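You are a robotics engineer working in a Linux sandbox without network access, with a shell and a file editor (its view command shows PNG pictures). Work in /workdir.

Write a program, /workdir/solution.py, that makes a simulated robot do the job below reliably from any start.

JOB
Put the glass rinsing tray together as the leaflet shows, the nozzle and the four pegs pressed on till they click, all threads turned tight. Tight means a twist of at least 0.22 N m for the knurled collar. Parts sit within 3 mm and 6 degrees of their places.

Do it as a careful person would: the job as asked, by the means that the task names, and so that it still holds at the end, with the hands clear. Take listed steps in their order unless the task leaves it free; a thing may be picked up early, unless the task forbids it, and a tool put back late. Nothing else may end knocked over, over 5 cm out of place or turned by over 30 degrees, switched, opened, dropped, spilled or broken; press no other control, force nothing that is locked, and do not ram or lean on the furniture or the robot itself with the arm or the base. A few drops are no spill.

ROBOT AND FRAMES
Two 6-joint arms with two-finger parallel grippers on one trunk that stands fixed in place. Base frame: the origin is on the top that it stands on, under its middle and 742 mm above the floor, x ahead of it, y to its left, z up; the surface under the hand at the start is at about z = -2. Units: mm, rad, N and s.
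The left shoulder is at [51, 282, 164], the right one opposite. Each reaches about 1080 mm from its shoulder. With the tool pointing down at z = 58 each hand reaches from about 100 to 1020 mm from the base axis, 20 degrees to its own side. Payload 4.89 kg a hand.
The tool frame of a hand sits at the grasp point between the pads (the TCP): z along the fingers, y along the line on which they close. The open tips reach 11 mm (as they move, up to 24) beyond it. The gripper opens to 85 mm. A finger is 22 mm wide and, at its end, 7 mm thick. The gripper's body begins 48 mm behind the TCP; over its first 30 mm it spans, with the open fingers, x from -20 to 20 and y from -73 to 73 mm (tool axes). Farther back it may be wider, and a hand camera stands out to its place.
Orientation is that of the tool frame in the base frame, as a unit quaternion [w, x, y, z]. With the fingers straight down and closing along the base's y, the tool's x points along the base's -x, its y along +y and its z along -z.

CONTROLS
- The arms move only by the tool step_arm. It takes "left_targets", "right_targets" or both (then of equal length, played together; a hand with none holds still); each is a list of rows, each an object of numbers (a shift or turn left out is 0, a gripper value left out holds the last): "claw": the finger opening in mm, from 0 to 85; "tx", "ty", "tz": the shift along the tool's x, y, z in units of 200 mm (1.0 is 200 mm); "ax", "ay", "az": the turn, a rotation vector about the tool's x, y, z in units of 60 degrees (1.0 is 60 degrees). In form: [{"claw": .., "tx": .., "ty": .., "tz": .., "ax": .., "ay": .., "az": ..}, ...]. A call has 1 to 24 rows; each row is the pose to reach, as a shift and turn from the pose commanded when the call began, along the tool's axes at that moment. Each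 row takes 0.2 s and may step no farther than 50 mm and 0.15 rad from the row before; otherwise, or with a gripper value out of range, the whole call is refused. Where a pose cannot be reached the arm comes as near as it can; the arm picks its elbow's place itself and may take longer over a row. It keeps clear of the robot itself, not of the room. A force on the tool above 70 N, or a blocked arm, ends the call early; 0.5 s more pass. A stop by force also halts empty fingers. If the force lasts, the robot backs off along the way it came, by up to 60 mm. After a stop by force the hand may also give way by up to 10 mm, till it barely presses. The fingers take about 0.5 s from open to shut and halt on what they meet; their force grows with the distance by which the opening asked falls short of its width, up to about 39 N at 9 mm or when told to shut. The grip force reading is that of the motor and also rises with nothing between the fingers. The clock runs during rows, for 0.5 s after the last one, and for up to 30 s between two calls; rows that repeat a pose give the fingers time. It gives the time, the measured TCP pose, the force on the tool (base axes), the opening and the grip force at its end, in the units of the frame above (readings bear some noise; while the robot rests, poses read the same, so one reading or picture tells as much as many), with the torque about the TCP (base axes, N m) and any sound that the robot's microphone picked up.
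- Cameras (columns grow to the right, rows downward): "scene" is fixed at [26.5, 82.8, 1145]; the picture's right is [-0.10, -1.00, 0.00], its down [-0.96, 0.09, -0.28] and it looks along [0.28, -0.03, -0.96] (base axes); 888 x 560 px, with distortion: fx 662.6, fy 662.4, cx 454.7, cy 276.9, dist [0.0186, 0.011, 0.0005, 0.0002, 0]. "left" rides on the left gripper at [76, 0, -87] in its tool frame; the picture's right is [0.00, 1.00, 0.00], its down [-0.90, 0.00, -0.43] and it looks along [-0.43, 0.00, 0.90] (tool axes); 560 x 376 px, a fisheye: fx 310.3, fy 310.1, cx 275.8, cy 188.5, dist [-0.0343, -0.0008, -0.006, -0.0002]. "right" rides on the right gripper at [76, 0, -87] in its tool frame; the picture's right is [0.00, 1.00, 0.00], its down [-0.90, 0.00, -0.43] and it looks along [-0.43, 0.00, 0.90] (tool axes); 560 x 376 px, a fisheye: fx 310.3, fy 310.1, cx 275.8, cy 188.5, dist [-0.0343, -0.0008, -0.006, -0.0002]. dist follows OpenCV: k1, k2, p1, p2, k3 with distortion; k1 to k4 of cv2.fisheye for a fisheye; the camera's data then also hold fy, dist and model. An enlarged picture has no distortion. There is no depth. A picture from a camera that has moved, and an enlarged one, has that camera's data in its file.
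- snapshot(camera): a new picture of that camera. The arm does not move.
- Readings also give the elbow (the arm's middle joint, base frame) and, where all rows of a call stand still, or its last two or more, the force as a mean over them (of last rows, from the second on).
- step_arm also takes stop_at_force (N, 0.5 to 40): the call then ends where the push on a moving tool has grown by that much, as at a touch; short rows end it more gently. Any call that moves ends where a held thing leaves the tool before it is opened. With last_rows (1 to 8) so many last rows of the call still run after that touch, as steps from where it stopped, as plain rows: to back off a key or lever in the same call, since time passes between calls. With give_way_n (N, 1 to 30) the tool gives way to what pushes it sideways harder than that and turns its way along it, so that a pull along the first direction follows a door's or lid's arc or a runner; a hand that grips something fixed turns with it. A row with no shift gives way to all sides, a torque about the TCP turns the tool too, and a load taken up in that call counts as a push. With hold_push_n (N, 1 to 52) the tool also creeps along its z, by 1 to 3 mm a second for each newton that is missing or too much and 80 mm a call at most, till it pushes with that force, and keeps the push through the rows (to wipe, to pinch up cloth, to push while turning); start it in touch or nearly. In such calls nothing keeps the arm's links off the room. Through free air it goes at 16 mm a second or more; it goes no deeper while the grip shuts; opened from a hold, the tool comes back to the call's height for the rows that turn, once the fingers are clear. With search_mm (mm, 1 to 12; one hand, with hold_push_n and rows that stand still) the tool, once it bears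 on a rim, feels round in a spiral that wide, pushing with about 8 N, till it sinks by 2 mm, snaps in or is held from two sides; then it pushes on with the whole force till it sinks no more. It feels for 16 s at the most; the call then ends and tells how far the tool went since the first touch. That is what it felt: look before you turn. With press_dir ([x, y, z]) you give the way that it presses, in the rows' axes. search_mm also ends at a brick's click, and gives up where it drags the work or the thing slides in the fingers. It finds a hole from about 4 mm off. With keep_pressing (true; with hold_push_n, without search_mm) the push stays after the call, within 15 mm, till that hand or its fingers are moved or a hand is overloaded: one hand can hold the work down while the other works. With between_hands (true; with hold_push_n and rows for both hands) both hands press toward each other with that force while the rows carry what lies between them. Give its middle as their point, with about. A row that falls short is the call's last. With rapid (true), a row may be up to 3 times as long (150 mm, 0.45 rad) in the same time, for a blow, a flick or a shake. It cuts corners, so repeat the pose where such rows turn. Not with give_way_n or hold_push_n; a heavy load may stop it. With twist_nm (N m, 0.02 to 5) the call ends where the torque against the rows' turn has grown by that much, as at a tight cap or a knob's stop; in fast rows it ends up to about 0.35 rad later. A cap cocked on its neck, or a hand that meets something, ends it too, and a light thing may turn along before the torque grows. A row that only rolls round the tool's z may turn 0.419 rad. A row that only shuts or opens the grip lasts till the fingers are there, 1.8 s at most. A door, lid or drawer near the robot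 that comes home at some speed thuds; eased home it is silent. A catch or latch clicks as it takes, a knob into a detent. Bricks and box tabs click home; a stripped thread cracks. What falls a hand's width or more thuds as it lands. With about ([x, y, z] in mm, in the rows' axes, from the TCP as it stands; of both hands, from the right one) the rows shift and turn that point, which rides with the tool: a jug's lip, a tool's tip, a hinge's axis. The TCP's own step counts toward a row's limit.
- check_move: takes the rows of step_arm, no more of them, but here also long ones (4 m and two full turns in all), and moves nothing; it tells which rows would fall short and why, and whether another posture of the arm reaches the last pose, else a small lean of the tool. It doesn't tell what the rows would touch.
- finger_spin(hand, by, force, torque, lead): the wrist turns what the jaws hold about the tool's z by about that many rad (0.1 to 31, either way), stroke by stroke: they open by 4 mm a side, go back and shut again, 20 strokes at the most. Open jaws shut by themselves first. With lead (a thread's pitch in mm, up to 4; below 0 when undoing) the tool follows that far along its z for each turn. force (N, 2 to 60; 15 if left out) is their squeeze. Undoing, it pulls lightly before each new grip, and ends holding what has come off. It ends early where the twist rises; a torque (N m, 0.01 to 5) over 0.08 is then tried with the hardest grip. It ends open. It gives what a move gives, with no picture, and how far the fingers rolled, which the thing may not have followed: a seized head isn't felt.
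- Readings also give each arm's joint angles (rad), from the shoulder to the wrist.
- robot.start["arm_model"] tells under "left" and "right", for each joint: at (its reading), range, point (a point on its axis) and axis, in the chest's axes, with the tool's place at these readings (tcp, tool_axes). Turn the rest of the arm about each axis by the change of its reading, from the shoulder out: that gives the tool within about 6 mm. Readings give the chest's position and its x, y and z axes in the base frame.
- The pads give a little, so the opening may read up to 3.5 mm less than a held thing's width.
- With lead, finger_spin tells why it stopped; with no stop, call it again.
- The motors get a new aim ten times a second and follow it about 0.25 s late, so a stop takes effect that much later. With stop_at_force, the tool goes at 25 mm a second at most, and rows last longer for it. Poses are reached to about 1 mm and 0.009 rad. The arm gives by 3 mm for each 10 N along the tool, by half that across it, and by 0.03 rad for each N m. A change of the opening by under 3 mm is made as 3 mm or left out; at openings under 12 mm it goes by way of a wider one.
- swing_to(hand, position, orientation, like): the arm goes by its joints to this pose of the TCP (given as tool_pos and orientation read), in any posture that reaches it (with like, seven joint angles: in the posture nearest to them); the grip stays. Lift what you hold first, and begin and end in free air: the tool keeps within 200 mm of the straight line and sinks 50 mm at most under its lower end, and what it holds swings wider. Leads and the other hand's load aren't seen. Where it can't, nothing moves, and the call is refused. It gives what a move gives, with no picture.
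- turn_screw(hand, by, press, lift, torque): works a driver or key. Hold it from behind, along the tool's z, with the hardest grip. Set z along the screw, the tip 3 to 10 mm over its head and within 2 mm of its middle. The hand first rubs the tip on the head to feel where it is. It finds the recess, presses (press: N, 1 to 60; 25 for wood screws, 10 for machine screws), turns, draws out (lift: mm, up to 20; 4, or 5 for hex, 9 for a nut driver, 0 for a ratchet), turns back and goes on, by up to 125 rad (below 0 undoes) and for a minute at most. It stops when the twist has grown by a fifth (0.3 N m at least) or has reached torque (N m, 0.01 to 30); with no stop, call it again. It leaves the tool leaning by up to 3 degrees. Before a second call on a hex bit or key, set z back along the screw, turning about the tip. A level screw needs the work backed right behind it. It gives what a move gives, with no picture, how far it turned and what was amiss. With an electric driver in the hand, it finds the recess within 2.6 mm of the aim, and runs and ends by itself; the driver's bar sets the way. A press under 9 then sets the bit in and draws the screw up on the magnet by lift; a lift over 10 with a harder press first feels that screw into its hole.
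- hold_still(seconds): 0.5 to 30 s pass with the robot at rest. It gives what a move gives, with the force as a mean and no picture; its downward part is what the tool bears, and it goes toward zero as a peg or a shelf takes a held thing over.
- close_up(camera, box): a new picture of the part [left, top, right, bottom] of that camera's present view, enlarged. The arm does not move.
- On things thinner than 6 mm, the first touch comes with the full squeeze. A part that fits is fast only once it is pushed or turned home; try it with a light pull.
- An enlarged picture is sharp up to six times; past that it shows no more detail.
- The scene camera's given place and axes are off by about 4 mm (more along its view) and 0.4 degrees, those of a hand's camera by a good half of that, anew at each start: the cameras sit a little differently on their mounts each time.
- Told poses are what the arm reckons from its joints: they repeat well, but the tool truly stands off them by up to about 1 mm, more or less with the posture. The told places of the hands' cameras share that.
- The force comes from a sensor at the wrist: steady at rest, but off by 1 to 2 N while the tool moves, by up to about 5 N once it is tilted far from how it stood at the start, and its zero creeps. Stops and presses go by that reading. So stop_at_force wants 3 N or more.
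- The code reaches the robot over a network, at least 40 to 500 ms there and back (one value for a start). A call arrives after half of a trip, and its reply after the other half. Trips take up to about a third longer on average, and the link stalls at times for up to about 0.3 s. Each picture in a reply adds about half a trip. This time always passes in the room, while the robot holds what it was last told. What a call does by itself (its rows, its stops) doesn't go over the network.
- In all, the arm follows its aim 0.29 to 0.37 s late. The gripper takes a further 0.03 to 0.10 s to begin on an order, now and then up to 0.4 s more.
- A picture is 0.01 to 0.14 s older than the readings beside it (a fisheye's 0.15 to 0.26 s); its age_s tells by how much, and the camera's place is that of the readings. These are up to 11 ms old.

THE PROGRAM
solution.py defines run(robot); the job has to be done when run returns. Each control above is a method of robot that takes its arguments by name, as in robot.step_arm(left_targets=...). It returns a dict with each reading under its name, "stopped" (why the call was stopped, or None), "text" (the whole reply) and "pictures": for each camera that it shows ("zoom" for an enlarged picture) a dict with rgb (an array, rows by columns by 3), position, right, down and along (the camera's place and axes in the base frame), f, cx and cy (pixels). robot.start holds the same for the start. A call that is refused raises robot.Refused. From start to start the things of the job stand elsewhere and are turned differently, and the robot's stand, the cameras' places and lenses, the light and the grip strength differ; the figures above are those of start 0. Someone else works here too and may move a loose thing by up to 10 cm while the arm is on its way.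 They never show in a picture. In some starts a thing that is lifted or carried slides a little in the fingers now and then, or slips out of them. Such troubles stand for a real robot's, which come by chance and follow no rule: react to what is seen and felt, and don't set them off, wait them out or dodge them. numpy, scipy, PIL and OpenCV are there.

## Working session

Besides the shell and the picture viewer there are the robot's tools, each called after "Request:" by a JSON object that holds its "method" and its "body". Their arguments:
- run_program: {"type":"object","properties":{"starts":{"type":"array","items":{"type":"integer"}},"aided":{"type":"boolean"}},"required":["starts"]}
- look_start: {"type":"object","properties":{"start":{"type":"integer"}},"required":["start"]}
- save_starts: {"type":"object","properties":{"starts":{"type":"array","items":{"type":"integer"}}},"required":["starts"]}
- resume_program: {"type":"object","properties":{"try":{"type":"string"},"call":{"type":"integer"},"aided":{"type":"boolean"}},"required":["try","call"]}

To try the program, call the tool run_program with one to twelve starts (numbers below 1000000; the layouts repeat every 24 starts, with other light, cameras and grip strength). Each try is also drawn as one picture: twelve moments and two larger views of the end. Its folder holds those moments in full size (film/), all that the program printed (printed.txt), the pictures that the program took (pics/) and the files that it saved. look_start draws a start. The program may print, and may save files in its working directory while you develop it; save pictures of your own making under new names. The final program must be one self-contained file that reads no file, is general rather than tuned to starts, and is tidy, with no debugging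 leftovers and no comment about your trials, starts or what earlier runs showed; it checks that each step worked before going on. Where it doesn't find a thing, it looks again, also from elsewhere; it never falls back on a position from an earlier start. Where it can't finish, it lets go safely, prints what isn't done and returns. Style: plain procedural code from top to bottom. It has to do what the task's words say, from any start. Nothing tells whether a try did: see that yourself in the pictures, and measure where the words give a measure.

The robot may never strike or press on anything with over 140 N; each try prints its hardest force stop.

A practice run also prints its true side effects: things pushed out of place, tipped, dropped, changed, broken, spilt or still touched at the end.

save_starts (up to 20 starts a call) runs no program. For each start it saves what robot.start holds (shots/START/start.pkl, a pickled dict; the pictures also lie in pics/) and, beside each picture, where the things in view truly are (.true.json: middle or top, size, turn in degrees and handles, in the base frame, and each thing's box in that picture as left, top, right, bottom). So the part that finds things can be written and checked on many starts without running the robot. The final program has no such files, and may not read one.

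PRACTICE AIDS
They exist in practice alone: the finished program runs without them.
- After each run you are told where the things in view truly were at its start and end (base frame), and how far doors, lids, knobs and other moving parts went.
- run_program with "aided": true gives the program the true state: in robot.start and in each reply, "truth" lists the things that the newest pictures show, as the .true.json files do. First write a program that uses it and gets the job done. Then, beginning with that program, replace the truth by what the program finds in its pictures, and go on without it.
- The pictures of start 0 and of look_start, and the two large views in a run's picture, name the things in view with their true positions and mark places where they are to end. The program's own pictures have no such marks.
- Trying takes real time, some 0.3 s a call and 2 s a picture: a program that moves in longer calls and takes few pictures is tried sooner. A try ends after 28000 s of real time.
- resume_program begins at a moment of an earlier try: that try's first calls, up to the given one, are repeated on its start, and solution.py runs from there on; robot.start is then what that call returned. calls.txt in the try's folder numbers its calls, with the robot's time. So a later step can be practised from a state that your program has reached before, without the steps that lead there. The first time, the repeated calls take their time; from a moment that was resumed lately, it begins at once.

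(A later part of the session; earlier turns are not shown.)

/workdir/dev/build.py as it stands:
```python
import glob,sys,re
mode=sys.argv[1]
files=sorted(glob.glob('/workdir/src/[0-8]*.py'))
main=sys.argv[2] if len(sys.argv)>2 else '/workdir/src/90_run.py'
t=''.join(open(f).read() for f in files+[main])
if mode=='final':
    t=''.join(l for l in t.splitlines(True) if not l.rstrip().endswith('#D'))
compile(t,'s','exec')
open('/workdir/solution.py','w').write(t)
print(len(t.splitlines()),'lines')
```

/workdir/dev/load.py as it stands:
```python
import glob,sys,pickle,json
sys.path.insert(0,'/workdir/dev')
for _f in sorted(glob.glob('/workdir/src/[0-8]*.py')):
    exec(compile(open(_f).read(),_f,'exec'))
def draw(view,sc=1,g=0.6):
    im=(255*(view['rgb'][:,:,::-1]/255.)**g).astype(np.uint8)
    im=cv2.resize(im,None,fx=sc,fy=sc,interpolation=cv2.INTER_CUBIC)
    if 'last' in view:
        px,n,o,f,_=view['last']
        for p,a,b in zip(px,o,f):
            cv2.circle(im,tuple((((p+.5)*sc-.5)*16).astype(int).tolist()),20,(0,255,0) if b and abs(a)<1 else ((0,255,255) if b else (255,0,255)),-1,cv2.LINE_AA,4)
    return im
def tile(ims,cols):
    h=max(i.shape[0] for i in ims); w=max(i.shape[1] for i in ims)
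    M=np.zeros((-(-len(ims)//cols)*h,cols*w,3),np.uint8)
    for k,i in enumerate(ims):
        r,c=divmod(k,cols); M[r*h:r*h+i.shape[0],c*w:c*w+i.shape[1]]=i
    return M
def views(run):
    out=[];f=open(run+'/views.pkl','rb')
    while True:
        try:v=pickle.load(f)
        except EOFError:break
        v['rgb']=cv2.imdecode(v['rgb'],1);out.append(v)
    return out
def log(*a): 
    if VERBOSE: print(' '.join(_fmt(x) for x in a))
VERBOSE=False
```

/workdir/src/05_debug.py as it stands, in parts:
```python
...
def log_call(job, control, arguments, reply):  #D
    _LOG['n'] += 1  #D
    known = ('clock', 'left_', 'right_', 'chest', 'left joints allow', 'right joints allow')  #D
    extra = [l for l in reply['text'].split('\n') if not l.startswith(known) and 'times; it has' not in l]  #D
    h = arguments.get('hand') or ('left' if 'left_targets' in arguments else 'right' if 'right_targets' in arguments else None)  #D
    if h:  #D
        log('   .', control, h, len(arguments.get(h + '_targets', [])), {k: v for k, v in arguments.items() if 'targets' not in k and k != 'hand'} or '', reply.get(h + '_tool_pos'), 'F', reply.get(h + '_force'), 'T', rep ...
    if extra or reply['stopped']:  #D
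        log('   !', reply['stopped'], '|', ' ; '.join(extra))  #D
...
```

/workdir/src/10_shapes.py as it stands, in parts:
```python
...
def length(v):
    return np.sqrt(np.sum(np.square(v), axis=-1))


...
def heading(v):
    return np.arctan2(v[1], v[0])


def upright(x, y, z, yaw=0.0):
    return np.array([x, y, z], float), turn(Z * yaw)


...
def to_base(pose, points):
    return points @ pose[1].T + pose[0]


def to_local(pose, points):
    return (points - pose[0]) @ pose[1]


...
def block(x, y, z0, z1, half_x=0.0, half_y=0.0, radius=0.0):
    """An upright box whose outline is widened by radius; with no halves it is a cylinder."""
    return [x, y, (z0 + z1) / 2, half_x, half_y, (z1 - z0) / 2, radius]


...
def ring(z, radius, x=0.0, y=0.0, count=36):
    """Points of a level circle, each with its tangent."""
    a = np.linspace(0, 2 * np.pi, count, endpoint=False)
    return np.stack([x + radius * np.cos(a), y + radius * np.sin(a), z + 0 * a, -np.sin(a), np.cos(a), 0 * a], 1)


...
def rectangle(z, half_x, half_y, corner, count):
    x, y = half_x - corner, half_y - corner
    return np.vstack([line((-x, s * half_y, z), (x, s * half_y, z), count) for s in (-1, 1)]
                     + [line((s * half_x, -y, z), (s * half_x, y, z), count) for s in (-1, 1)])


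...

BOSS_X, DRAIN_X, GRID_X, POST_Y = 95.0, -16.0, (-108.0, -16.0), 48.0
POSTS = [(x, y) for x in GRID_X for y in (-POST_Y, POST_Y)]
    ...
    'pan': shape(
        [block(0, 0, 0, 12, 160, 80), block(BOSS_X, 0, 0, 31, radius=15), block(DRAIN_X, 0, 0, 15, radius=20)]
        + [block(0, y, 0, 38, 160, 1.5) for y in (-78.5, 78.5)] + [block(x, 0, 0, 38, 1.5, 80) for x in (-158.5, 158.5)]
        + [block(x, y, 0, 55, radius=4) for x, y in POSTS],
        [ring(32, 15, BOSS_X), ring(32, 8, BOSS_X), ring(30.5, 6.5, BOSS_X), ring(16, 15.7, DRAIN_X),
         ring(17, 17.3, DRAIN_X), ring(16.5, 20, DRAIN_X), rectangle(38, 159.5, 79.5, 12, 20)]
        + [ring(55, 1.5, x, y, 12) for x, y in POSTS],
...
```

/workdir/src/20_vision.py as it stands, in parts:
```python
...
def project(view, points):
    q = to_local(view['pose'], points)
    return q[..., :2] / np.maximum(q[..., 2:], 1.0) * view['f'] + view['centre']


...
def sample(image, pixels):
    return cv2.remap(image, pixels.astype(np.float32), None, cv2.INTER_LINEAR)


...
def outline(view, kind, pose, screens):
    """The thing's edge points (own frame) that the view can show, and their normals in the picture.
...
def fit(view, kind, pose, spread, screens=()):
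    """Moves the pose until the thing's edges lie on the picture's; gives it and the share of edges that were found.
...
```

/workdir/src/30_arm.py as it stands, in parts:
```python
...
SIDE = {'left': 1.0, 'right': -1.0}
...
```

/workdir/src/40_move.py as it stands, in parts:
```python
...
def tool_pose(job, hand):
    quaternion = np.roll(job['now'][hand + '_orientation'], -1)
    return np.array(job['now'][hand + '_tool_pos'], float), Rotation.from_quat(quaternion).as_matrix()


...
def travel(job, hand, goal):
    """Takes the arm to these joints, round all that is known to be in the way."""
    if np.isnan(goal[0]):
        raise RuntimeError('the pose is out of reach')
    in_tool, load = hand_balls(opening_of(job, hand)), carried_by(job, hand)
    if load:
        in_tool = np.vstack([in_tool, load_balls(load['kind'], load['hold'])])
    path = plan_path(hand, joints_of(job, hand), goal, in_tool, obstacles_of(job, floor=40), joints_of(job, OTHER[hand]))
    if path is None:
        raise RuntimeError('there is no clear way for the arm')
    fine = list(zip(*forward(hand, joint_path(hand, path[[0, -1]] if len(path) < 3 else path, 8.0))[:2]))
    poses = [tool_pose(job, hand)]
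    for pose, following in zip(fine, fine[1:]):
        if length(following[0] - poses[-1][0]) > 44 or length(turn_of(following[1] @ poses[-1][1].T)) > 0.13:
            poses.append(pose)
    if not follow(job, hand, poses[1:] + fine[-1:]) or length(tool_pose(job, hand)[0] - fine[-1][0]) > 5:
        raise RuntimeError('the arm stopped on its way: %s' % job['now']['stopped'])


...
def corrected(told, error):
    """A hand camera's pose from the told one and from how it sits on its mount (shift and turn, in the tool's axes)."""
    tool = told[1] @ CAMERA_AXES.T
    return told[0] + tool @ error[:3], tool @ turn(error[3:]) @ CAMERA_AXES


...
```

```bash
cd /workdir && cat > /tmp/a.py <<'E'
import pickle,numpy as np
for s in range(24):
    d=pickle.load(open(f'/workdir/shots/{s}/start.pkl','rb'))
    p=d['pictures']['scene']
    print(s,[k for k in d if not k.startswith(('left_','right_'))],np.round(p['position']),np.round(p['along'],2),p['rgb'].shape,round(p['f']), d['chest position'])
E
python3 /tmp/a.py
```

```text
0 ['stopped', 'text', 'clock', 'chest position', 'chest axes', 'pictures', 'arm_model'] [  26.   83. 1145.] [ 0.28 -0.03 -0.96] (560, 888, 3) 663 [-0.2, 0.1, 163.9]
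1 ['stopped', 'text', 'clock', 'chest position', 'chest axes', 'pictures', 'arm_model'] [ -31.  -64. 1217.] [ 0.29 -0.02 -0.96] (560, 888, 3) 759 [0.1, -0.1, 164.0]
2 ['stopped', 'text', 'clock', 'chest position', 'chest axes', 'pictures', 'arm_model'] [  94. -904.  723.] [ 0.18  0.72 -0.67] (560, 888, 3) 600 [0.1, 0.0, 164.2]
3 ['stopped', 'text', 'clock', 'chest position', 'chest axes', 'pictures', 'arm_model'] [  28.  306. 1089.] [ 0.34 -0.21 -0.91] (560, 888, 3) 695 [0.1, -0.0, 163.9]
4 ['stopped', 'text', 'clock', 'chest position', 'chest axes', 'pictures', 'arm_model'] [  41.  -23. 1193.] [ 0.27  0.01 -0.96] (560, 888, 3) 759 [-0.2, 0.2, 164.2]
5 ['stopped', 'text', 'clock', 'chest position', 'chest axes', 'pictures', 'arm_model'] [  43.  132. 1171.] [ 0.28 -0.07 -0.96] (560, 888, 3) 577 [-0.1, -0.1, 164.1]
6 ['stopped', 'text', 'clock', 'chest position', 'chest axes', 'pictures', 'arm_model'] [160. 844. 862.] [ 0.16 -0.58 -0.8 ] (560, 888, 3) 594 [0.0, 0.0, 164.0]
7 ['stopped', 'text', 'clock', 'chest position', 'chest axes', 'pictures', 'arm_model'] [   8.   69. 1224.] [ 0.25 -0.03 -0.97] (560, 888, 3) 545 [0.2, -0.0, 163.9]
8 ['stopped', 'text', 'clock', 'chest position', 'chest axes', 'pictures', 'arm_model'] [ -91.  -39. 1192.] [ 0.32 -0.09 -0.94] (560, 888, 3) 759 [-0.1, -0.1, 164.3]
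9 ['stopped', 'text', 'clock', 'chest position', 'chest axes', 'pictures', 'arm_model'] [  29. -150. 1151.] [ 0.22 -0.02 -0.98] (560, 888, 3) 536 [0.2, -0.0, 164.1]
10 ['stopped', 'text', 'clock', 'chest position', 'chest axes', 'pictures', 'arm_model'] [ -14. -898.  440.] [ 0.36  0.87 -0.34] (560, 888, 3) 746 [0.2, -0.0, 164.0]
11 ['stopped', 'text', 'clock', 'chest position', 'chest axes', 'pictures', 'arm_model'] [  18.   44. 1190.] [ 0.26 -0.14 -0.95] (560, 888, 3) 706 [-0.0, -0.0, 164.1]
12 ['stopped', 'text', 'clock', 'chest position', 'chest axes', 'pictures', 'arm_model'] [  14.   38. 1137.] [ 0.31  0.02 -0.95] (560, 888, 3) 663 [-0.1, 0.1, 163.9]
13 ['stopped', 'text', 'clock', 'chest position', 'chest axes', 'pictures', 'arm_model'] [  70. -175. 1178.] [ 0.26  0.24 -0.93] (560, 888, 3) 480 [0.0, 0.0, 164.0]
14 ['stopped', 'text', 'clock', 'chest position', 'chest axes', 'pictures', 'arm_model'] [  127. -1037.   389.] [ 0.31  0.89 -0.34] (560, 888, 3) 681 [-0.1, 0.1, 163.9]
15 ['stopped', 'text', 'clock', 'chest position', 'chest axes', 'pictures', 'arm_model'] [  -0. -184. 1108.] [ 0.34  0.2  -0.92] (560, 888, 3) 646 [-0.0, 0.1, 164.1]
16 ['stopped', 'text', 'clock', 'chest position', 'chest axes', 'pictures', 'arm_model'] [-126. 1102.  914.] [ 0.32 -0.69 -0.65] (560, 888, 3) 759 [-0.1, 0.1, 164.0]
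17 ['stopped', 'text', 'clock', 'chest position', 'chest axes', 'pictures', 'arm_model'] [ -16.   52. 1132.] [ 0.31 -0.06 -0.95] (560, 888, 3) 594 [-0.0, -0.1, 164.0]
18 ['stopped', 'text', 'clock', 'chest position', 'chest axes', 'pictures', 'arm_model'] [  62. -153. 1090.] [ 0.26  0.21 -0.94] (560, 888, 3) 712 [0.2, 0.0, 164.0]
19 ['stopped', 'text', 'clock', 'chest position', 'chest axes', 'pictures', 'arm_model'] [  46. -193. 1177.] [ 0.23  0.12 -0.97] (560, 888, 3) 741 [-0.0, -0.0, 164.0]
20 ['stopped', 'text', 'clock', 'chest position', 'chest axes', 'pictures', 'arm_model'] [ -41.  -30. 1124.] [ 0.28  0.08 -0.96] (560, 888, 3) 575 [0.1, -0.1, 164.1]
21 ['stopped', 'text', 'clock', 'chest position', 'chest axes', 'pictures', 'arm_model'] [ 24. 764. 654.] [ 0.27 -0.73 -0.63] (560, 888, 3) 626 [0.0, -0.1, 164.1]
22 ['stopped', 'text', 'clock', 'chest position', 'chest axes', 'pictures', 'arm_model'] [  60.   15. 1138.] [ 0.24  0.02 -0.97] (560, 888, 3) 591 [0.1, 0.2, 164.0]
23 ['stopped', 'text', 'clock', 'chest position', 'chest axes', 'pictures', 'arm_model'] [ -34.  -19. 1173.] [ 0.34 -0.19 -0.92] (560, 888, 3) 662 [0.0, -0.1, 164.0]
```

```bash
cd /workdir && cat > /tmp/a.py <<'E'
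exec(open('/workdir/dev/load.py').read())
V=views('runs/008_start24')
seen={}
for v in V:
    for t in v['truth'] or []:
        seen.setdefault(t['name'],t)
for t in seen.values(): print(t)
print([len(v['truth'] or []) for v in V])
E
python3 /tmp/a.py; python3 -c "
import json
for s in range(24):
    T=json.load(open(f'/workdir/shots/{s}/pics/000_scene.true.json'))['things']
    print(s,len(T),[(t['centre'],t['yaw']) for t in T if t['name'] in('rinser pan','leaflet')])
"
```

```text
{'name': 'rinser pan', 'centre': [234.0, 74.0, 22.0], 'size': [320.0, 160.0, 55.0], 'yaw': 100.0, 'tilt': 0, 'foot_top_z': [-5.0, 50.0]}
{'name': 'drain strainer', 'centre': [445.0, 154.0, 5.0], 'size': [30.0, 30.0, 21.0], 'yaw': 168.0, 'tilt': 0, 'foot_top_z': [-5.0, 16.0]}
{'name': 'valve stem', 'centre': [383.0, -284.0, 37.0], 'size': [12.0, 12.0, 73.0], 'yaw': -113.0, 'tilt': 0, 'foot_top_z': [1.0, 74.0]}
{'name': 'red seal', 'centre': [390.0, 9.0, -1.0], 'size': [26.0, 26.0, 9.0], 'yaw': 113.0, 'tilt': 0, 'foot_top_z': [-5.0, 4.0]}
{'name': 'black rinser star', 'centre': [166.0, -185.0, 2.0], 'size': [96.0, 96.0, 14.0], 'yaw': 112.0, 'tilt': 0, 'foot_top_z': [-5.0, 9.0]}
{'name': 'drip grid', 'centre': [320.0, 331.0, 18.0], 'size': [88.0, 148.0, 46.0], 'yaw': 89.0, 'tilt': 0, 'foot_top_z': [-5.0, 41.0]}
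{'name': 'knurled collar', 'centre': [270.0, -372.0, 7.0], 'size': [42.0, 42.0, 25.0], 'yaw': 179.0, 'tilt': 0, 'foot_top_z': [-5.0, 20.0]}
{'name': 'spray nozzle', 'centre': [187.0, 385.0, 5.0], 'size': [18.0, 18.0, 21.0], 'yaw': 19.0, 'tilt': 0, 'foot_top_z': [-5.0, 16.0]}
{'name': 'blue glass peg', 'centre': [564.0, -325.0, 5.0], 'size': [24.0, 23.0, 71.0], 'yaw': 17.0, 'tilt': 94, 'foot_top_z': [-9.0, 19.0]}
{'name': 'leaflet', 'centre': [594.0, 160.0, 127.0], 'size': [420.0, 193.0, 265.0], 'yaw': -80.0, 'tilt': 0, 'foot_top_z': [-5.0, 260.0]}
{'name': 'stem holder', 'centre': [383.0, -284.0, 6.0], 'size': [50.0, 50.0, 22.0], 'yaw': -113.0, 'tilt': 0, 'foot_top_z': [-5.0, 17.0]}
[14, 13, 13, 13, 14, 14, 14, 14, 13, 13, 13, 14, 14, 13, 14, 14, 14, 15, 14, 13, 14, 13, 13, 14, 15, 15, 14, 14, 15, 15, 15, 14, 15, 15, 14, 15]
0 15 [([234.0, 74.0, 25.0], 100.0), ([594.0, 160.0, 130.0], -80.0)]
1 15 [([235.0, -132.0, 26.0], 165.0), ([580.0, 8.0, 131.0], -88.0)]
2 13 [([248.0, -12.0, 18.0], -85.0), ([532.0, 63.0, 123.0], -74.0)]
3 14 [([305.0, 74.0, 27.0], -97.0), ([617.0, 96.0, 132.0], -92.0)]
4 15 [([317.0, -84.0, 26.0], 87.0), ([618.0, -51.0, 131.0], -92.0)]
5 15 [([258.0, 49.0, 19.0], -15.0), ([618.0, -8.0, 124.0], -88.0)]
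6 15 [([247.0, 82.0, 19.0], 174.0), ([610.0, 178.0, 124.0], -99.0)]
7 15 [([241.0, -7.0, 27.0], -109.0), ([591.0, 41.0, 132.0], -92.0)]
8 14 [([280.0, -64.0, 22.0], -2.0), ([603.0, -93.0, 127.0], -93.0)]
9 14 [([253.0, 21.0, 26.0], -168.0), ([604.0, -2.0, 131.0], -88.0)]
10 15 [([234.0, 9.0, 25.0], -36.0), ([639.0, 52.0, 130.0], -84.0)]
11 15 [([285.0, -77.0, 27.0], -1.0), ([633.0, -28.0, 132.0], -92.0)]
12 15 [([257.0, 64.0, 25.0], -161.0), ([567.0, 22.0, 130.0], -82.0)]
13 15 [([159.0, 187.0, 23.0], 1.0), ([644.0, 39.0, 128.0], -83.0)]
14 15 [([290.0, -98.0, 23.0], -87.0), ([604.0, -67.0, 128.0], -84.0)]
15 15 [([192.0, 141.0, 20.0], 0.0), ([561.0, 83.0, 125.0], -92.0)]
16 15 [([253.0, 62.0, 24.0], -171.0), ([576.0, 114.0, 129.0], -89.0)]
17 14 [([220.0, -33.0, 23.0], -79.0), ([562.0, -33.0, 128.0], -88.0)]
18 15 [([258.0, 149.0, 22.0], 78.0), ([585.0, 188.0, 127.0], -85.0)]
19 15 [([276.0, -39.0, 26.0], -95.0), ([642.0, -97.0, 131.0], -94.0)]
20 15 [([168.0, -65.0, 25.0], -87.0), ([508.0, 88.0, 130.0], -84.0)]
21 15 [([257.0, 42.0, 22.0], -86.0), ([608.0, 61.0, 127.0], -89.0)]
22 15 [([258.0, 8.0, 21.0], -65.0), ([604.0, 31.0, 126.0], -86.0)]
23 14 [([272.0, -93.0, 18.0], -88.0), ([587.0, -108.0, 123.0], -93.0)]
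```

```bash
cd /workdir && cat > src/50_calibrate.py <<'E'


# ---------------------------------------------------------------- calibrating the hand cameras on the pan

def mount_from_views(views, pan_pose):
    """How the camera sits on its mount, and the pan's pose, that bring all views of the pan to agree."""
    unknowns = np.r_[np.zeros(6), pan_pose[0], heading(pan_pose[1][:, 0])]
    for spread in ((5, 5, 4, 0, 0, 0.025), (1, 1, 1, 0.003, 0.003, 0.005)):
        matches = []
        for view in views:
            view['pose'] = corrected(view['told'], unknowns[:6])
            pose, share = fit(view, 'pan', upright(*unknowns[6:]), spread)
            if share > 0.45:
                points, normals = outline(view, 'pan', pose, view['screens'])
                matches.append((view, points, normals, project(view, to_base(pose, points))))
        if len(matches) < 4:
            raise RuntimeError('the pan was not seen well enough to calibrate the camera')
        unknowns = least_squares(mount_misfit, unknowns, args=(matches,), loss='soft_l1', x_scale='jac').x
    return unknowns[:6], upright(*unknowns[6:])


def mount_misfit(unknowns, matches):
    misfit = [unknowns[:6] / [1, 1, 1, 0.002, 0.002, 0.002]]
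    for view, points, normals, pixels in matches:
        moved = dict(view, pose=corrected(view['told'], unknowns[:6]))
        misfit.append(((project(moved, to_base(upright(*unknowns[6:]), points)) - pixels) * normals).sum(1))
    return np.concatenate(misfit)
E
cat >> dev/load.py <<'E'
NAMES={'rinser pan':'pan','drain strainer':'strainer','valve stem':'stem','red seal':'seal','black rinser star':'star','drip grid':'grid','knurled collar':'collar','spray nozzle':'nozzle','blue glass peg':'peg','stem holder':'holder','leaflet':'leaflet'}
def truths(V):
    out={}
    for v in V:
        for t in v['truth'] or []:
            out[(t['name'],tuple(np.round(np.array(t['centre'])/6)))]=t
    res=[]
    for t in out.values():
        if not any(r['name']==t['name'] and length(np.array(r['centre'])-t['centre'])<8 for r in res): res.append(t)
    return res
E
cat > dev/cal2.py <<'E'
exec(open('/workdir/dev/load.py').read())
import time
ALL=[]
for s in (24,25,26,27,28,30,31,32,33,34):
    V=views(f'runs/008_start{s}')
    T=[t for t in truths(V) if t['name']=='rinser pan'][0]
    for h in SIDE:
        W=[v for v in V[-14:] if v['hand']==h]
        t0=time.time()
        e,p=mount_from_views(W,upright(*T['centre'][:2],-5,np.radians(T['yaw'])))
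        d=[];sh=[]
        for v in W:
            v['pose']=corrected(v['told'],e)
            q,a=fit(v,'pan',p,(1,1,1,.002,.002,.004));d.append(q[0]-p[0]);sh.append(a)
            px,n,o,f,pts=v['last']
            ALL.append((dict(pose=v['pose'],f=v['f'],centre=v['centre']),q,px,n,o,f,pts))
        print(s,h,e[:3].round(1),np.degrees(e[3:]).round(2),(p[0]-[*T['centre'][:2],T['foot_top_z'][0]]).round(2),np.std(d,0).round(2),np.round(sh,2),round(time.time()-t0,1))
    if s==24: cv2.imwrite('v/a.png',tile([draw(v) for v in W[:6]],3))
pickle.dump(ALL,open('/tmp/all.pkl','wb'))
E
python3 dev/cal2.py
```

```text
24 left [ 1.6  1.1 -0.2] [-0.01 -0.09 -0.27] [-0.11  0.9   0.55] [0.09 0.22 0.57] [0.72 0.79 0.71 0.74 0.74 0.7  0.65] 0.9
24 right [0.1 0.6 1.6] [-0.01 -0.13  0.06] [-0.7   1.35  0.68] [0.24 0.32 0.52] [0.68 0.65 0.71 0.7  0.73 0.77 0.7 ] 0.9
25 left [0.6 0.4 0.9] [-0.23 -0.05  0.54] [-1.15 -0.17  0.78] [0.21 0.24 0.72] [0.67 0.57 0.65 0.67 0.59 0.72 0.69] 0.9
25 right [2.4 2.4 0.9] [-0.08 -0.12 -0.34] [-1.33 -0.18  1.42] [0.14 0.17 0.48] [0.67 0.79 0.69 0.7  0.65 0.63 0.71] 0.9
26 left [-1.1  2.2  1.3] [-0.15 -0.04 -0.02] [ 0.67 -0.12  0.93] [0.16 0.17 0.34] [0.62 0.63 0.74 0.72 0.59 0.72 0.67] 0.9
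26 right [-1.7 -0.4  5.4] [-0.21 -0.06 -0.33] [ 0.53 -0.7   0.75] [0.13 0.23 0.54] [0.72 0.67 0.81 0.79 0.77 0.78 0.68] 0.9
27 left [ 1.3 -0.5  0.9] [-0.16 -0.08 -0.72] [ 0.01 -1.37  0.73] [0.1  0.34 0.63] [0.71 0.8  0.75 0.76 0.77 0.78 0.8 ] 0.9
27 right [-1.6  0.4  3.3] [ 0.03 -0.26 -0.38] [-0.2  -0.98  0.91] [0.15 0.24 0.52] [0.66 0.73 0.64 0.72 0.71 0.67 0.72] 0.9
28 left [1.7 1.6 0.5] [ 0.04 -0.01  0.42] [0.2  0.89 1.14] [0.36 0.23 0.58] [0.7  0.82 0.71 0.72 0.69 0.69 0.7 ] 0.9
28 right [-1.3  2.9 -1.3] [-0.19  0.07  0.12] [0.46 0.98 0.87] [0.29 0.24 0.55] [0.72 0.73 0.76 0.71 0.8  0.78 0.78] 0.9
30 left [ 0.9  1.3 -1.7] [-0.05  0.08 -0.22] [-1.43 -0.02  0.43] [0.16 0.11 0.43] [0.67 0.76 0.71 0.71 0.65 0.63 0.71] 0.9
30 right [-0.9  2.6  5.2] [ 0.05 -0.13 -0.01] [-1.88  0.15  0.55] [0.32 0.2  0.57] [0.7  0.72 0.7  0.69 0.79 0.68 0.73] 0.9
31 left [-2.5  0.2  2.2] [-0.14 -0.22  0.29] [-0.25 -1.01  0.92] [0.12 0.16 0.41] [0.64 0.68 0.73 0.72 0.69 0.75 0.72] 0.9
31 right [ 3.   2.  -0.4] [-0.07  0.1   0.04] [-0.39 -0.73  1.07] [0.21 0.28 0.53] [0.77 0.72 0.74 0.79 0.76 0.79 0.71] 0.9
32 left [ 2.  -0.5  0.3] [ 0.04 -0.14 -0.19] [ 1.58 -1.11  0.18] [0.16 0.09 0.49] [0.7  0.67 0.69 0.71 0.71 0.68 0.65] 0.9
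32 right [ 0.8  2.8 -1.2] [-0.1  -0.04  0.15] [ 1.39 -0.34  0.75] [0.24 0.3  0.8 ] [0.76 0.74 0.72 0.7  0.71 0.73 0.67] 0.9
33 left [ 1.1  1.3 -4.9] [-0.05  0.1  -0.44] [-0.38  0.61  0.92] [0.06 0.19 0.41] [0.7  0.75 0.72 0.68 0.63 0.72 0.75] 0.9
33 right [-0.8 -0.2 -2.2] [ 0.05 -0.09 -0.31] [-0.79  0.26  0.68] [0.19 0.23 0.48] [0.74 0.65 0.66 0.67 0.63 0.61 0.71] 0.9
34 left [ 0.8  2.5 -2.3] [-0.03 -0.1  -0.04] [-0.63 -0.77  0.48] [0.17 0.2  0.49] [0.58 0.63 0.72 0.68 0.65 0.71 0.57] 0.9
34 right [-1.4  3.2  0.3] [ 0.24  0.13 -0.21] [-0.   -1.06  0.75] [0.19 0.24 0.56] [0.72 0.74 0.72 0.71 0.77 0.69 0.75] 0.9
```

```bash
cd /workdir && cat > dev/sect.py <<'E'
exec(open('/workdir/dev/load.py').read())
def grad(v):
    s=cv2.GaussianBlur(np.sqrt(v['rgb'].astype(np.float32)),(0,0),0.6)
    gx,gy=cv2.Sobel(s,cv2.CV_32F,1,0),cv2.Sobel(s,cv2.CV_32F,0,1)
    return np.sqrt((gx*gx+gy*gy).sum(2))
data=[]
for s in (24,25,26,27,28,30,31,32,33,34):
    V=views(f'runs/008_start{s}')
    T=[t for t in truths(V) if t['name']=='rinser pan'][0]
    for h in SIDE:
        W=[v for v in V[-14:] if v['hand']==h]
        e,p=mount_from_views(W,upright(*T['centre'][:2],-5,np.radians(T['yaw'])))
        print(to_local(p,np.array([*T['centre'][:2],T['foot_top_z'][0]])).round(1),end=' ')
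        for v in W:
            v['pose']=corrected(v['told'],e)
            q,a=fit(v,'pan',p,(1,1,0,0,0,.004))
            data.append((dict(pose=v['pose'],f=v['f'],centre=v['centre'],g=grad(v)),q))
def section(fn,rs,zs):
    R,Zz=np.meshgrid(rs,zs);P=fn(R.ravel()[:,None],Zz.ravel()[:,None])
    acc=0
    for v,q in data: acc=acc+np.sqrt(sample(v['g'],project(v,to_base(q,P)))).mean(1)
    a=acc.reshape(R.shape)
    pk=[(round(rs[j],2),round(zs[i],2),round(float(a[i,j]))) for i,j in zip(*np.nonzero(a==cv2.dilate(a,np.ones((5,5))))) if 0<i<len(zs)-1 and 0<j<len(rs)-1]
    print(sorted(pk,key=lambda p:-p[2])[:6])
    return cv2.applyColorMap(cv2.resize(cv2.normalize(a[::-1],None,0,255,cv2.NORM_MINMAX).astype(np.uint8),None,fx=4,fy=4),cv2.COLORMAP_TURBO)
a=np.linspace(0,2*np.pi,16,endpoint=False);t=np.linspace(-1,1,12)
def rg(x,y): return lambda r,z:np.stack([x+r*np.cos(a),y+r*np.sin(a),z+0*a],-1)
ar=lambda a,b:np.arange(a,b,.25)
print()
ims=[section(rg(BOSS_X,0),ar(3,19),ar(24,38)),section(rg(DRAIN_X,0),ar(11,23),ar(8,22))]
for s in(-1,1): ims.append(section(lambda r,z:np.stack([s*r+0*t,60*t+0*r,z+0*t],-1),ar(152,165),ar(30,44)))
for s in(-1,1): ims.append(section(lambda r,z:np.stack([120*t+0*r,s*r+0*t,z+0*t],-1),ar(72,85),ar(30,44)))
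cv2.imwrite('v/a.png',tile(ims,3))
E
python3 dev/sect.py
```

```text
[-0.9  0.  -0.5] [-1.5 -0.5 -0.7] [-1.1 -0.5 -0.8] [-1.2 -0.5 -1.4] [-0.2 -0.7 -0.9] [-0.7 -0.5 -0.8] [-1.4 -0.2 -0.7] [-1.   0.1 -0.9] [-0.9  0.1 -1.1] [-1.   0.4 -0.9] [-1.4 -0.2 -0.4] [-1.9 -0.1 -0.6] [-1.  -0.1 -0.9] [-0.8  0.1 -1.1] [-1.6  1.  -0.2] [-1.4  0.3 -0.7] [-0.2  0.7 -0.9] [-0.7  0.4 -0.7] [ 0.1  1.  -0.5] [-0.6  0.9 -0.7] 
[(np.float64(8.0), np.float64(32.75), 702), (np.float64(14.5), np.float64(33.25), 653), (np.float64(6.75), np.float64(30.75), 572)]
[(np.float64(17.0), np.float64(17.25), 757), (np.float64(16.25), np.float64(14.5), 636), (np.float64(18.0), np.float64(8.25), 590), (np.float64(19.25), np.float64(9.75), 579), (np.float64(19.25), np.float64(16.25), 552)]
[(np.float64(154.5), np.float64(42.75), 187), (np.float64(158.5), np.float64(37.75), 186), (np.float64(162.25), np.float64(34.75), 183), (np.float64(158.0), np.float64(40.0), 182), (np.float64(156.75), np.float64(33.0), 52)]
[(np.float64(157.0), np.float64(37.5), 201), (np.float64(157.0), np.float64(39.5), 189), (np.float64(152.75), np.float64(42.75), 189), (np.float64(161.75), np.float64(33.75), 180), (np.float64(158.5), np.float64(30.75), 57), (np.float64(155.75), np.float64(33.25), 57)]
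[(np.float64(77.75), np.float64(37.75), 625), (np.float64(79.0), np.float64(38.5), 609), (np.float64(84.25), np.float64(41.0), 129)]
[(np.float64(77.75), np.float64(37.75), 627), (np.float64(79.0), np.float64(38.5), 604)]
```

View /workdir/v/a.png

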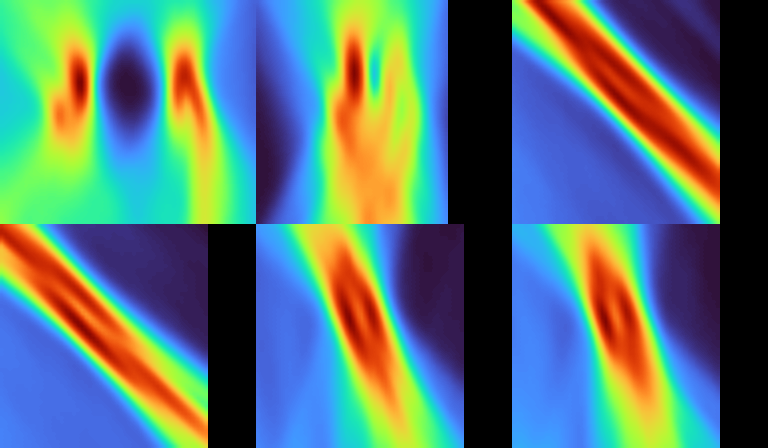

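```bash
cd /workdir && python3 - <<'E'
p='src/10_shapes.py';t=open(p).read()
t=t.replace("95.0, -16.0, (-108.0, -16.0), 48.0","96.0, -15.0, (-107.0, -15.0), 48.0")
t=t.replace("block(BOSS_X, 0, 0, 31, radius=15), block(DRAIN_X, 0, 0, 15, radius=20)","block(BOSS_X, 0, 0, 32, radius=15), block(DRAIN_X, 0, 0, 16, radius=20)")
t=t.replace("""[ring(32, 15, BOSS_X), ring(32, 8, BOSS_X), ring(30.5, 6.5, BOSS_X), ring(16, 15.7, DRAIN_X),
         ring(17, 17.3, DRAIN_X), ring(16.5, 20, DRAIN_X), rectangle(38, 159.5, 79.5, 12, 20)]""","""[ring(34, 14.5, BOSS_X), ring(34, 8, BOSS_X), ring(18, 17, DRAIN_X, count=48), rectangle(38.5, 157.75, 77.75, 12, 20)]""")
open(p,'w').write(t)
p='dev/sect.py';t=open(p).read()
t=t.replace("(round(rs[j],2),round(zs[i],2)","(float(rs[j]),float(zs[i])")
t=t.replace("cv2.imwrite","""for x,y in POSTS[2:]: ims.append(section(rg(x,y),ar(0.5,7),ar(47,59)))
for (x,y),r,z in [((BOSS_X,0),8,34),((BOSS_X,0),14.5,34),((DRAIN_X,0),17,18)]+[(p,1.5,55) for p in POSTS]+[(p,4,51) for p in POSTS]:
    print(x,y,r,end=':');section(lambda dx,dy:np.stack([x+dx+r*np.cos(a),y+dy+r*np.sin(a),z+0*a+0*dx],-1),ar(-1.5,1.6),ar(-1.5,1.6))
cv2.imwrite""")
open(p,'w').write(t)
E
python3 dev/sect.py; python3 dev/cal2.py | cut -c1-100 | head -8
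```

```text
[ 0.1 -0.   0.1] [-0.4 -0.5  0. ] [-0.  -0.5 -0. ] [-0.2 -0.6 -0.7] [ 0.8 -0.6 -0.1] [ 0.3 -0.4  0.1] [-0.3 -0.1  0. ] [ 0.   0.1 -0.2] [ 0.2  0.1 -0.5] [ 0.1  0.3 -0. ] [-0.4 -0.2  0.4] [-0.8 -0.1  0.3] [ 0.  -0.1 -0.1] [ 0.2  0.2 -0.2] [-0.6  1.1  0.6] [-0.3  0.3  0.1] [ 0.9  0.7 -0.2] [ 0.4  0.4 -0. ] [1.1 1.  0.3] [ 0.5  0.9 -0. ] 
[(7.75, 33.75, 700), (14.5, 34.0, 658), (6.75, 31.75, 573)]
[(17.0, 18.0, 756), (16.25, 15.25, 637), (18.0, 9.0, 591), (19.25, 10.5, 581), (19.25, 17.0, 549)]
[(157.5, 38.5, 201), (158.0, 40.0, 192), (162.25, 34.75, 181), (152.5, 30.25, 58), (155.75, 33.75, 52), (154.5, 34.75, 52)]
[(157.75, 38.5, 205), (157.75, 40.5, 194), (162.75, 34.5, 181), (159.75, 31.5, 57)]
[(77.75, 38.5, 652), (79.0, 39.25, 625), (77.5, 41.75, 571), (73.75, 37.25, 194), (84.0, 40.5, 129), (84.5, 42.0, 129)]
[(77.5, 39.0, 648), (79.0, 39.0, 618), (77.25, 41.25, 581), (84.5, 33.5, 207)]
[(1.5, 54.5, 655), (4.0, 50.25, 542), (4.25, 49.0, 540)]
[(1.5, 54.75, 641), (4.0, 50.25, 516), (4.25, 49.25, 514)]
96.0 0 8:[(-0.25, 0.0, 700)]
96.0 0 14.5:[(0.0, 0.0, 658)]
-15.0 0 17:[(0.25, 0.0, 764)]
-107.0 -48.0 1.5:[(-0.5, 0.25, 598)]
-107.0 48.0 1.5:[(-0.5, -0.25, 577)]
-15.0 -48.0 1.5:[(0.25, 0.25, 660)]
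-15.0 48.0 1.5:[(0.25, -0.25, 643)]
-107.0 -48.0 4:[(-0.25, 0.25, 521)]
-107.0 48.0 4:[(-0.25, -0.25, 479)]
-15.0 -48.0 4:[(0.25, 0.25, 543)]
-15.0 48.0 4:[(0.25, -0.25, 512)]
24 left [ 1.4  1.5 -0. ] [-0.04 -0.07  0.05] [ 0.   -0.13 -0.1 ] [0.06 0.09 0.12] [0.87 0.88 0.89 0.
24 right [0.1 0.7 1.6] [ 0.02 -0.12  0.03] [-0.58  0.31 -0.05] [0.16 0.26 0.37] [0.92 0.88 0.84 0.93
25 left [0.4 0.4 0.8] [-0.08  0.    0.09] [-0.17 -0.51  0.  ] [0.16 0.2  0.42] [0.9  0.85 0.92 0.85 
25 right [2.4 2.1 1.1] [-0.17 -0.14 -0.27] [-0.33 -0.52  0.66] [0.12 0.17 0.33] [0.95 0.85 0.91 0.84
26 left [-1.4  2.   1.1] [-0.17  0.03 -0.05] [0.56 0.86 0.12] [0.14 0.12 0.23] [0.84 0.85 0.87 0.88 
26 right [-2.  -0.1  5.6] [-0.21 -0.02 -0.14] [ 0.37  0.36 -0.07] [0.18 0.21 0.24] [0.91 0.85 0.8  0
27 left [1.6 0.3 1.3] [-0.21 -0.17 -0.11] [ 0.06 -0.32 -0.05] [0.18 0.19 0.23] [0.96 0.91 0.88 0.92 
27 right [-1.4  0.8  3.6] [ 0.08 -0.31 -0.26] [-0.1   0.06  0.18] [0.17 0.15 0.12] [0.88 0.88 0.86 0
```

View /workdir/v/a.png

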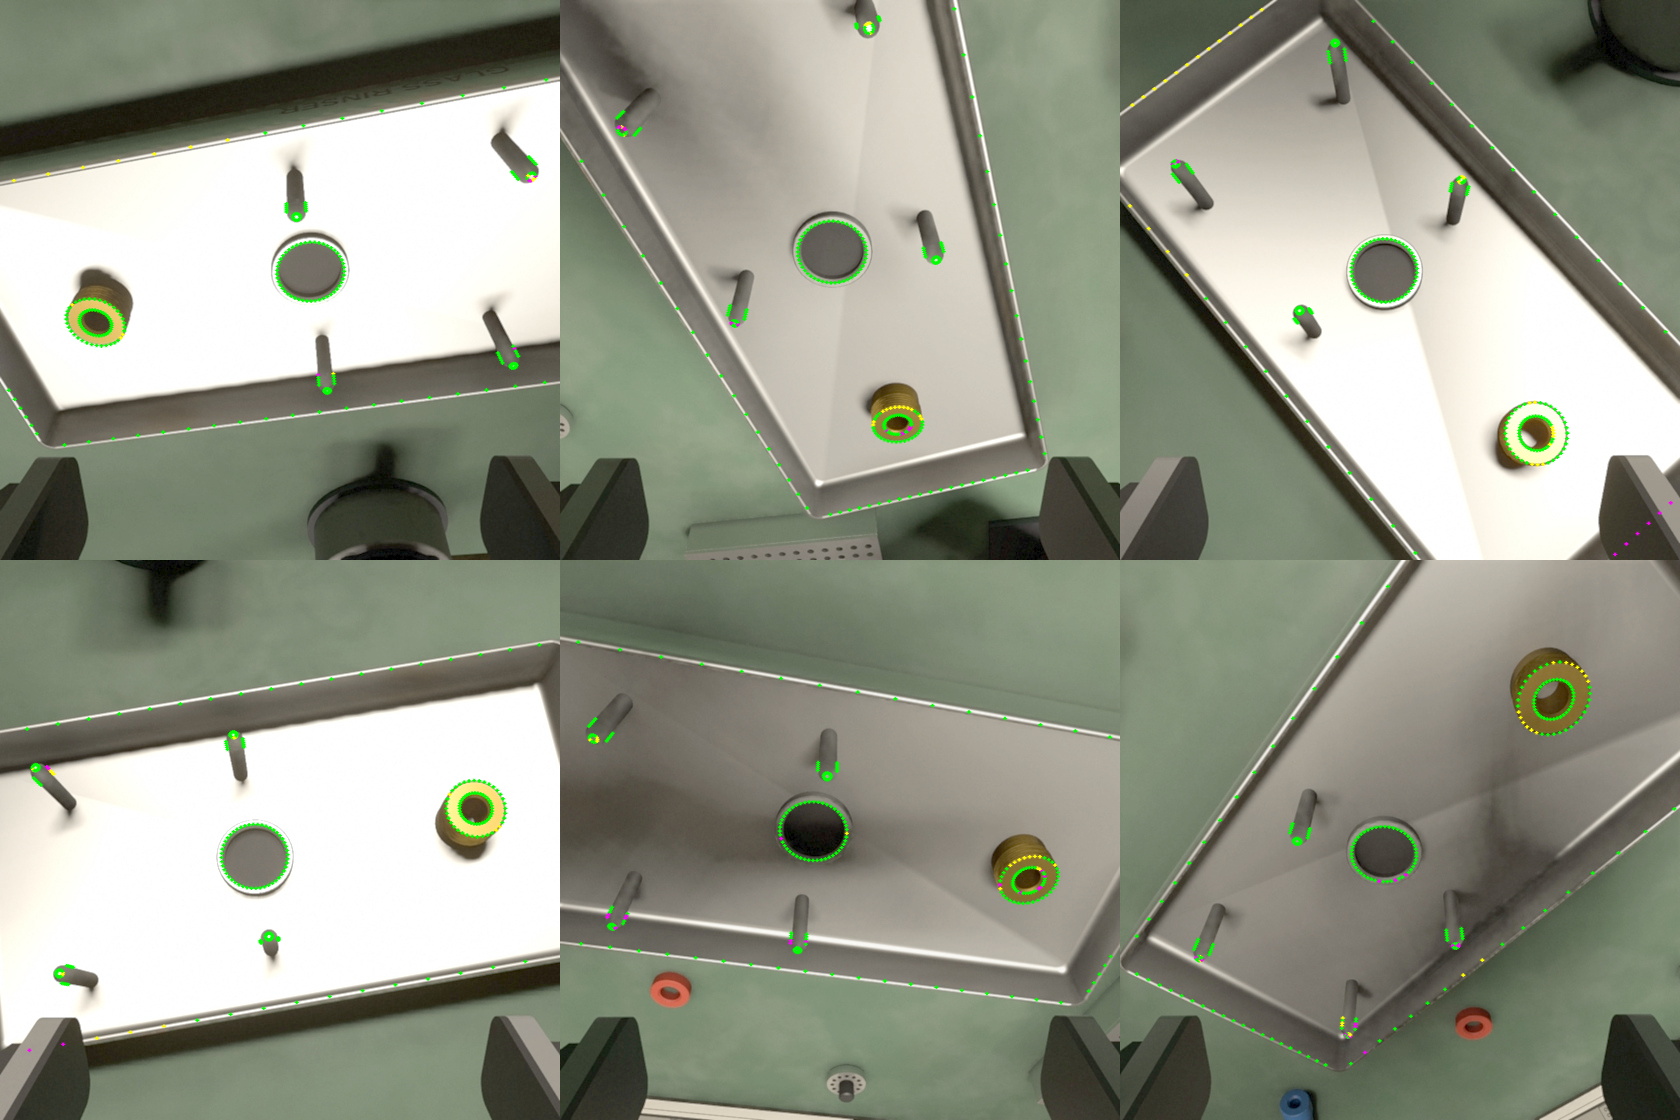

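```bash
cd /workdir && sed -i 's/(-107.0, -15.0)/(-108.0, -15.0)/; s/rectangle(38.5, 157.75, 77.75, 12, 20)/rectangle(38.3, 158, 78, 12, 20)/' src/10_shapes.py && python3 dev/sect.py | cut -c1-110 | tail -19; python3 dev/cal2.py | cut -c1-92 | head -6
```

```text
[(8.0, 33.75, 711), (14.5, 34.25, 656), (6.75, 31.75, 579)]
[(17.0, 18.0, 763), (16.25, 15.0, 641), (18.0, 8.75, 586), (19.0, 10.25, 581), (19.25, 16.75, 559)]
[(158.0, 38.5, 203), (158.25, 40.25, 193), (162.75, 35.0, 181), (153.0, 30.25, 59), (159.5, 30.5, 50)]
[(158.25, 38.25, 203), (158.25, 40.25, 191), (163.0, 34.5, 180), (160.0, 31.5, 57)]
[(78.0, 38.5, 654), (79.25, 39.25, 630), (77.75, 41.75, 571), (74.0, 37.5, 194)]
[(77.75, 38.75, 651), (79.0, 39.5, 620), (77.5, 41.25, 581)]
[(1.5, 54.5, 672), (4.0, 50.5, 552), (4.25, 49.0, 549)]
[(1.5, 54.75, 653), (4.0, 50.5, 522), (4.25, 49.25, 521)]
96.0 0 8:[(0.0, 0.0, 706)]
96.0 0 14.5:[(0.25, 0.0, 654)]
-15.0 0 17:[(0.0, 0.0, 763)]
-108.0 -48.0 1.5:[(0.0, 0.0, 604)]
-108.0 48.0 1.5:[(0.0, 0.0, 585)]
-15.0 -48.0 1.5:[(0.0, 0.0, 663)]
-15.0 48.0 1.5:[(0.0, 0.0, 648)]
-108.0 -48.0 4:[(0.0, 0.0, 522)]
-108.0 48.0 4:[(0.0, 0.0, 481)]
-15.0 -48.0 4:[(0.0, 0.0, 545)]
-15.0 48.0 4:[(0.0, 0.0, 515)]
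24 left [ 1.8  1.3 -0.8] [-0.09 -0.09  0.07] [-0.04  0.03  0.02] [0.08 0.06 0.1 ] [0.93 0.88
24 right [0.3 0.7 0.6] [-0.01 -0.09  0.15] [-0.64  0.5   0.04] [0.11 0.24 0.26] [0.91 0.88 0
25 left [ 0.6  0.  -0.1] [-0.12  0.02  0.02] [-0.32 -0.48  0.18] [0.09 0.13 0.2 ] [0.95 0.94
25 right [2.8 2.1 0.2] [-0.2  -0.15 -0.17] [-0.5  -0.47  0.74] [0.08 0.11 0.21] [0.96 0.85 0
26 left [-1.2  1.8  0.3] [-0.22  0.04 -0.02] [0.6  0.75 0.26] [0.12 0.09 0.27] [0.9  0.94 0.
26 right [-1.8  0.1  4.7] [-0.16 -0.01 -0.16] [0.38 0.15 0.05] [0.18 0.17 0.11] [0.96 0.87 0
```

```bash
cd /workdir && python3 - <<'E'
p='src/40_move.py';t=open(p).read()
t=t.replace("length(tool_pose(job, hand)[0] - fine[-1][0]) > 5:","length(tool_pose(job, hand)[0] - fine[-1][0]) > 15:")
open(p,'w').write(t)
p='src/05_debug.py';t=open(p).read()
t=t.replace("known = ('clock',","known = ('clock', 'head pan',")
open(p,'w').write(t)
E
python3 dev/build.py dev dev/m_survey.py
```

```text
697 lines
```

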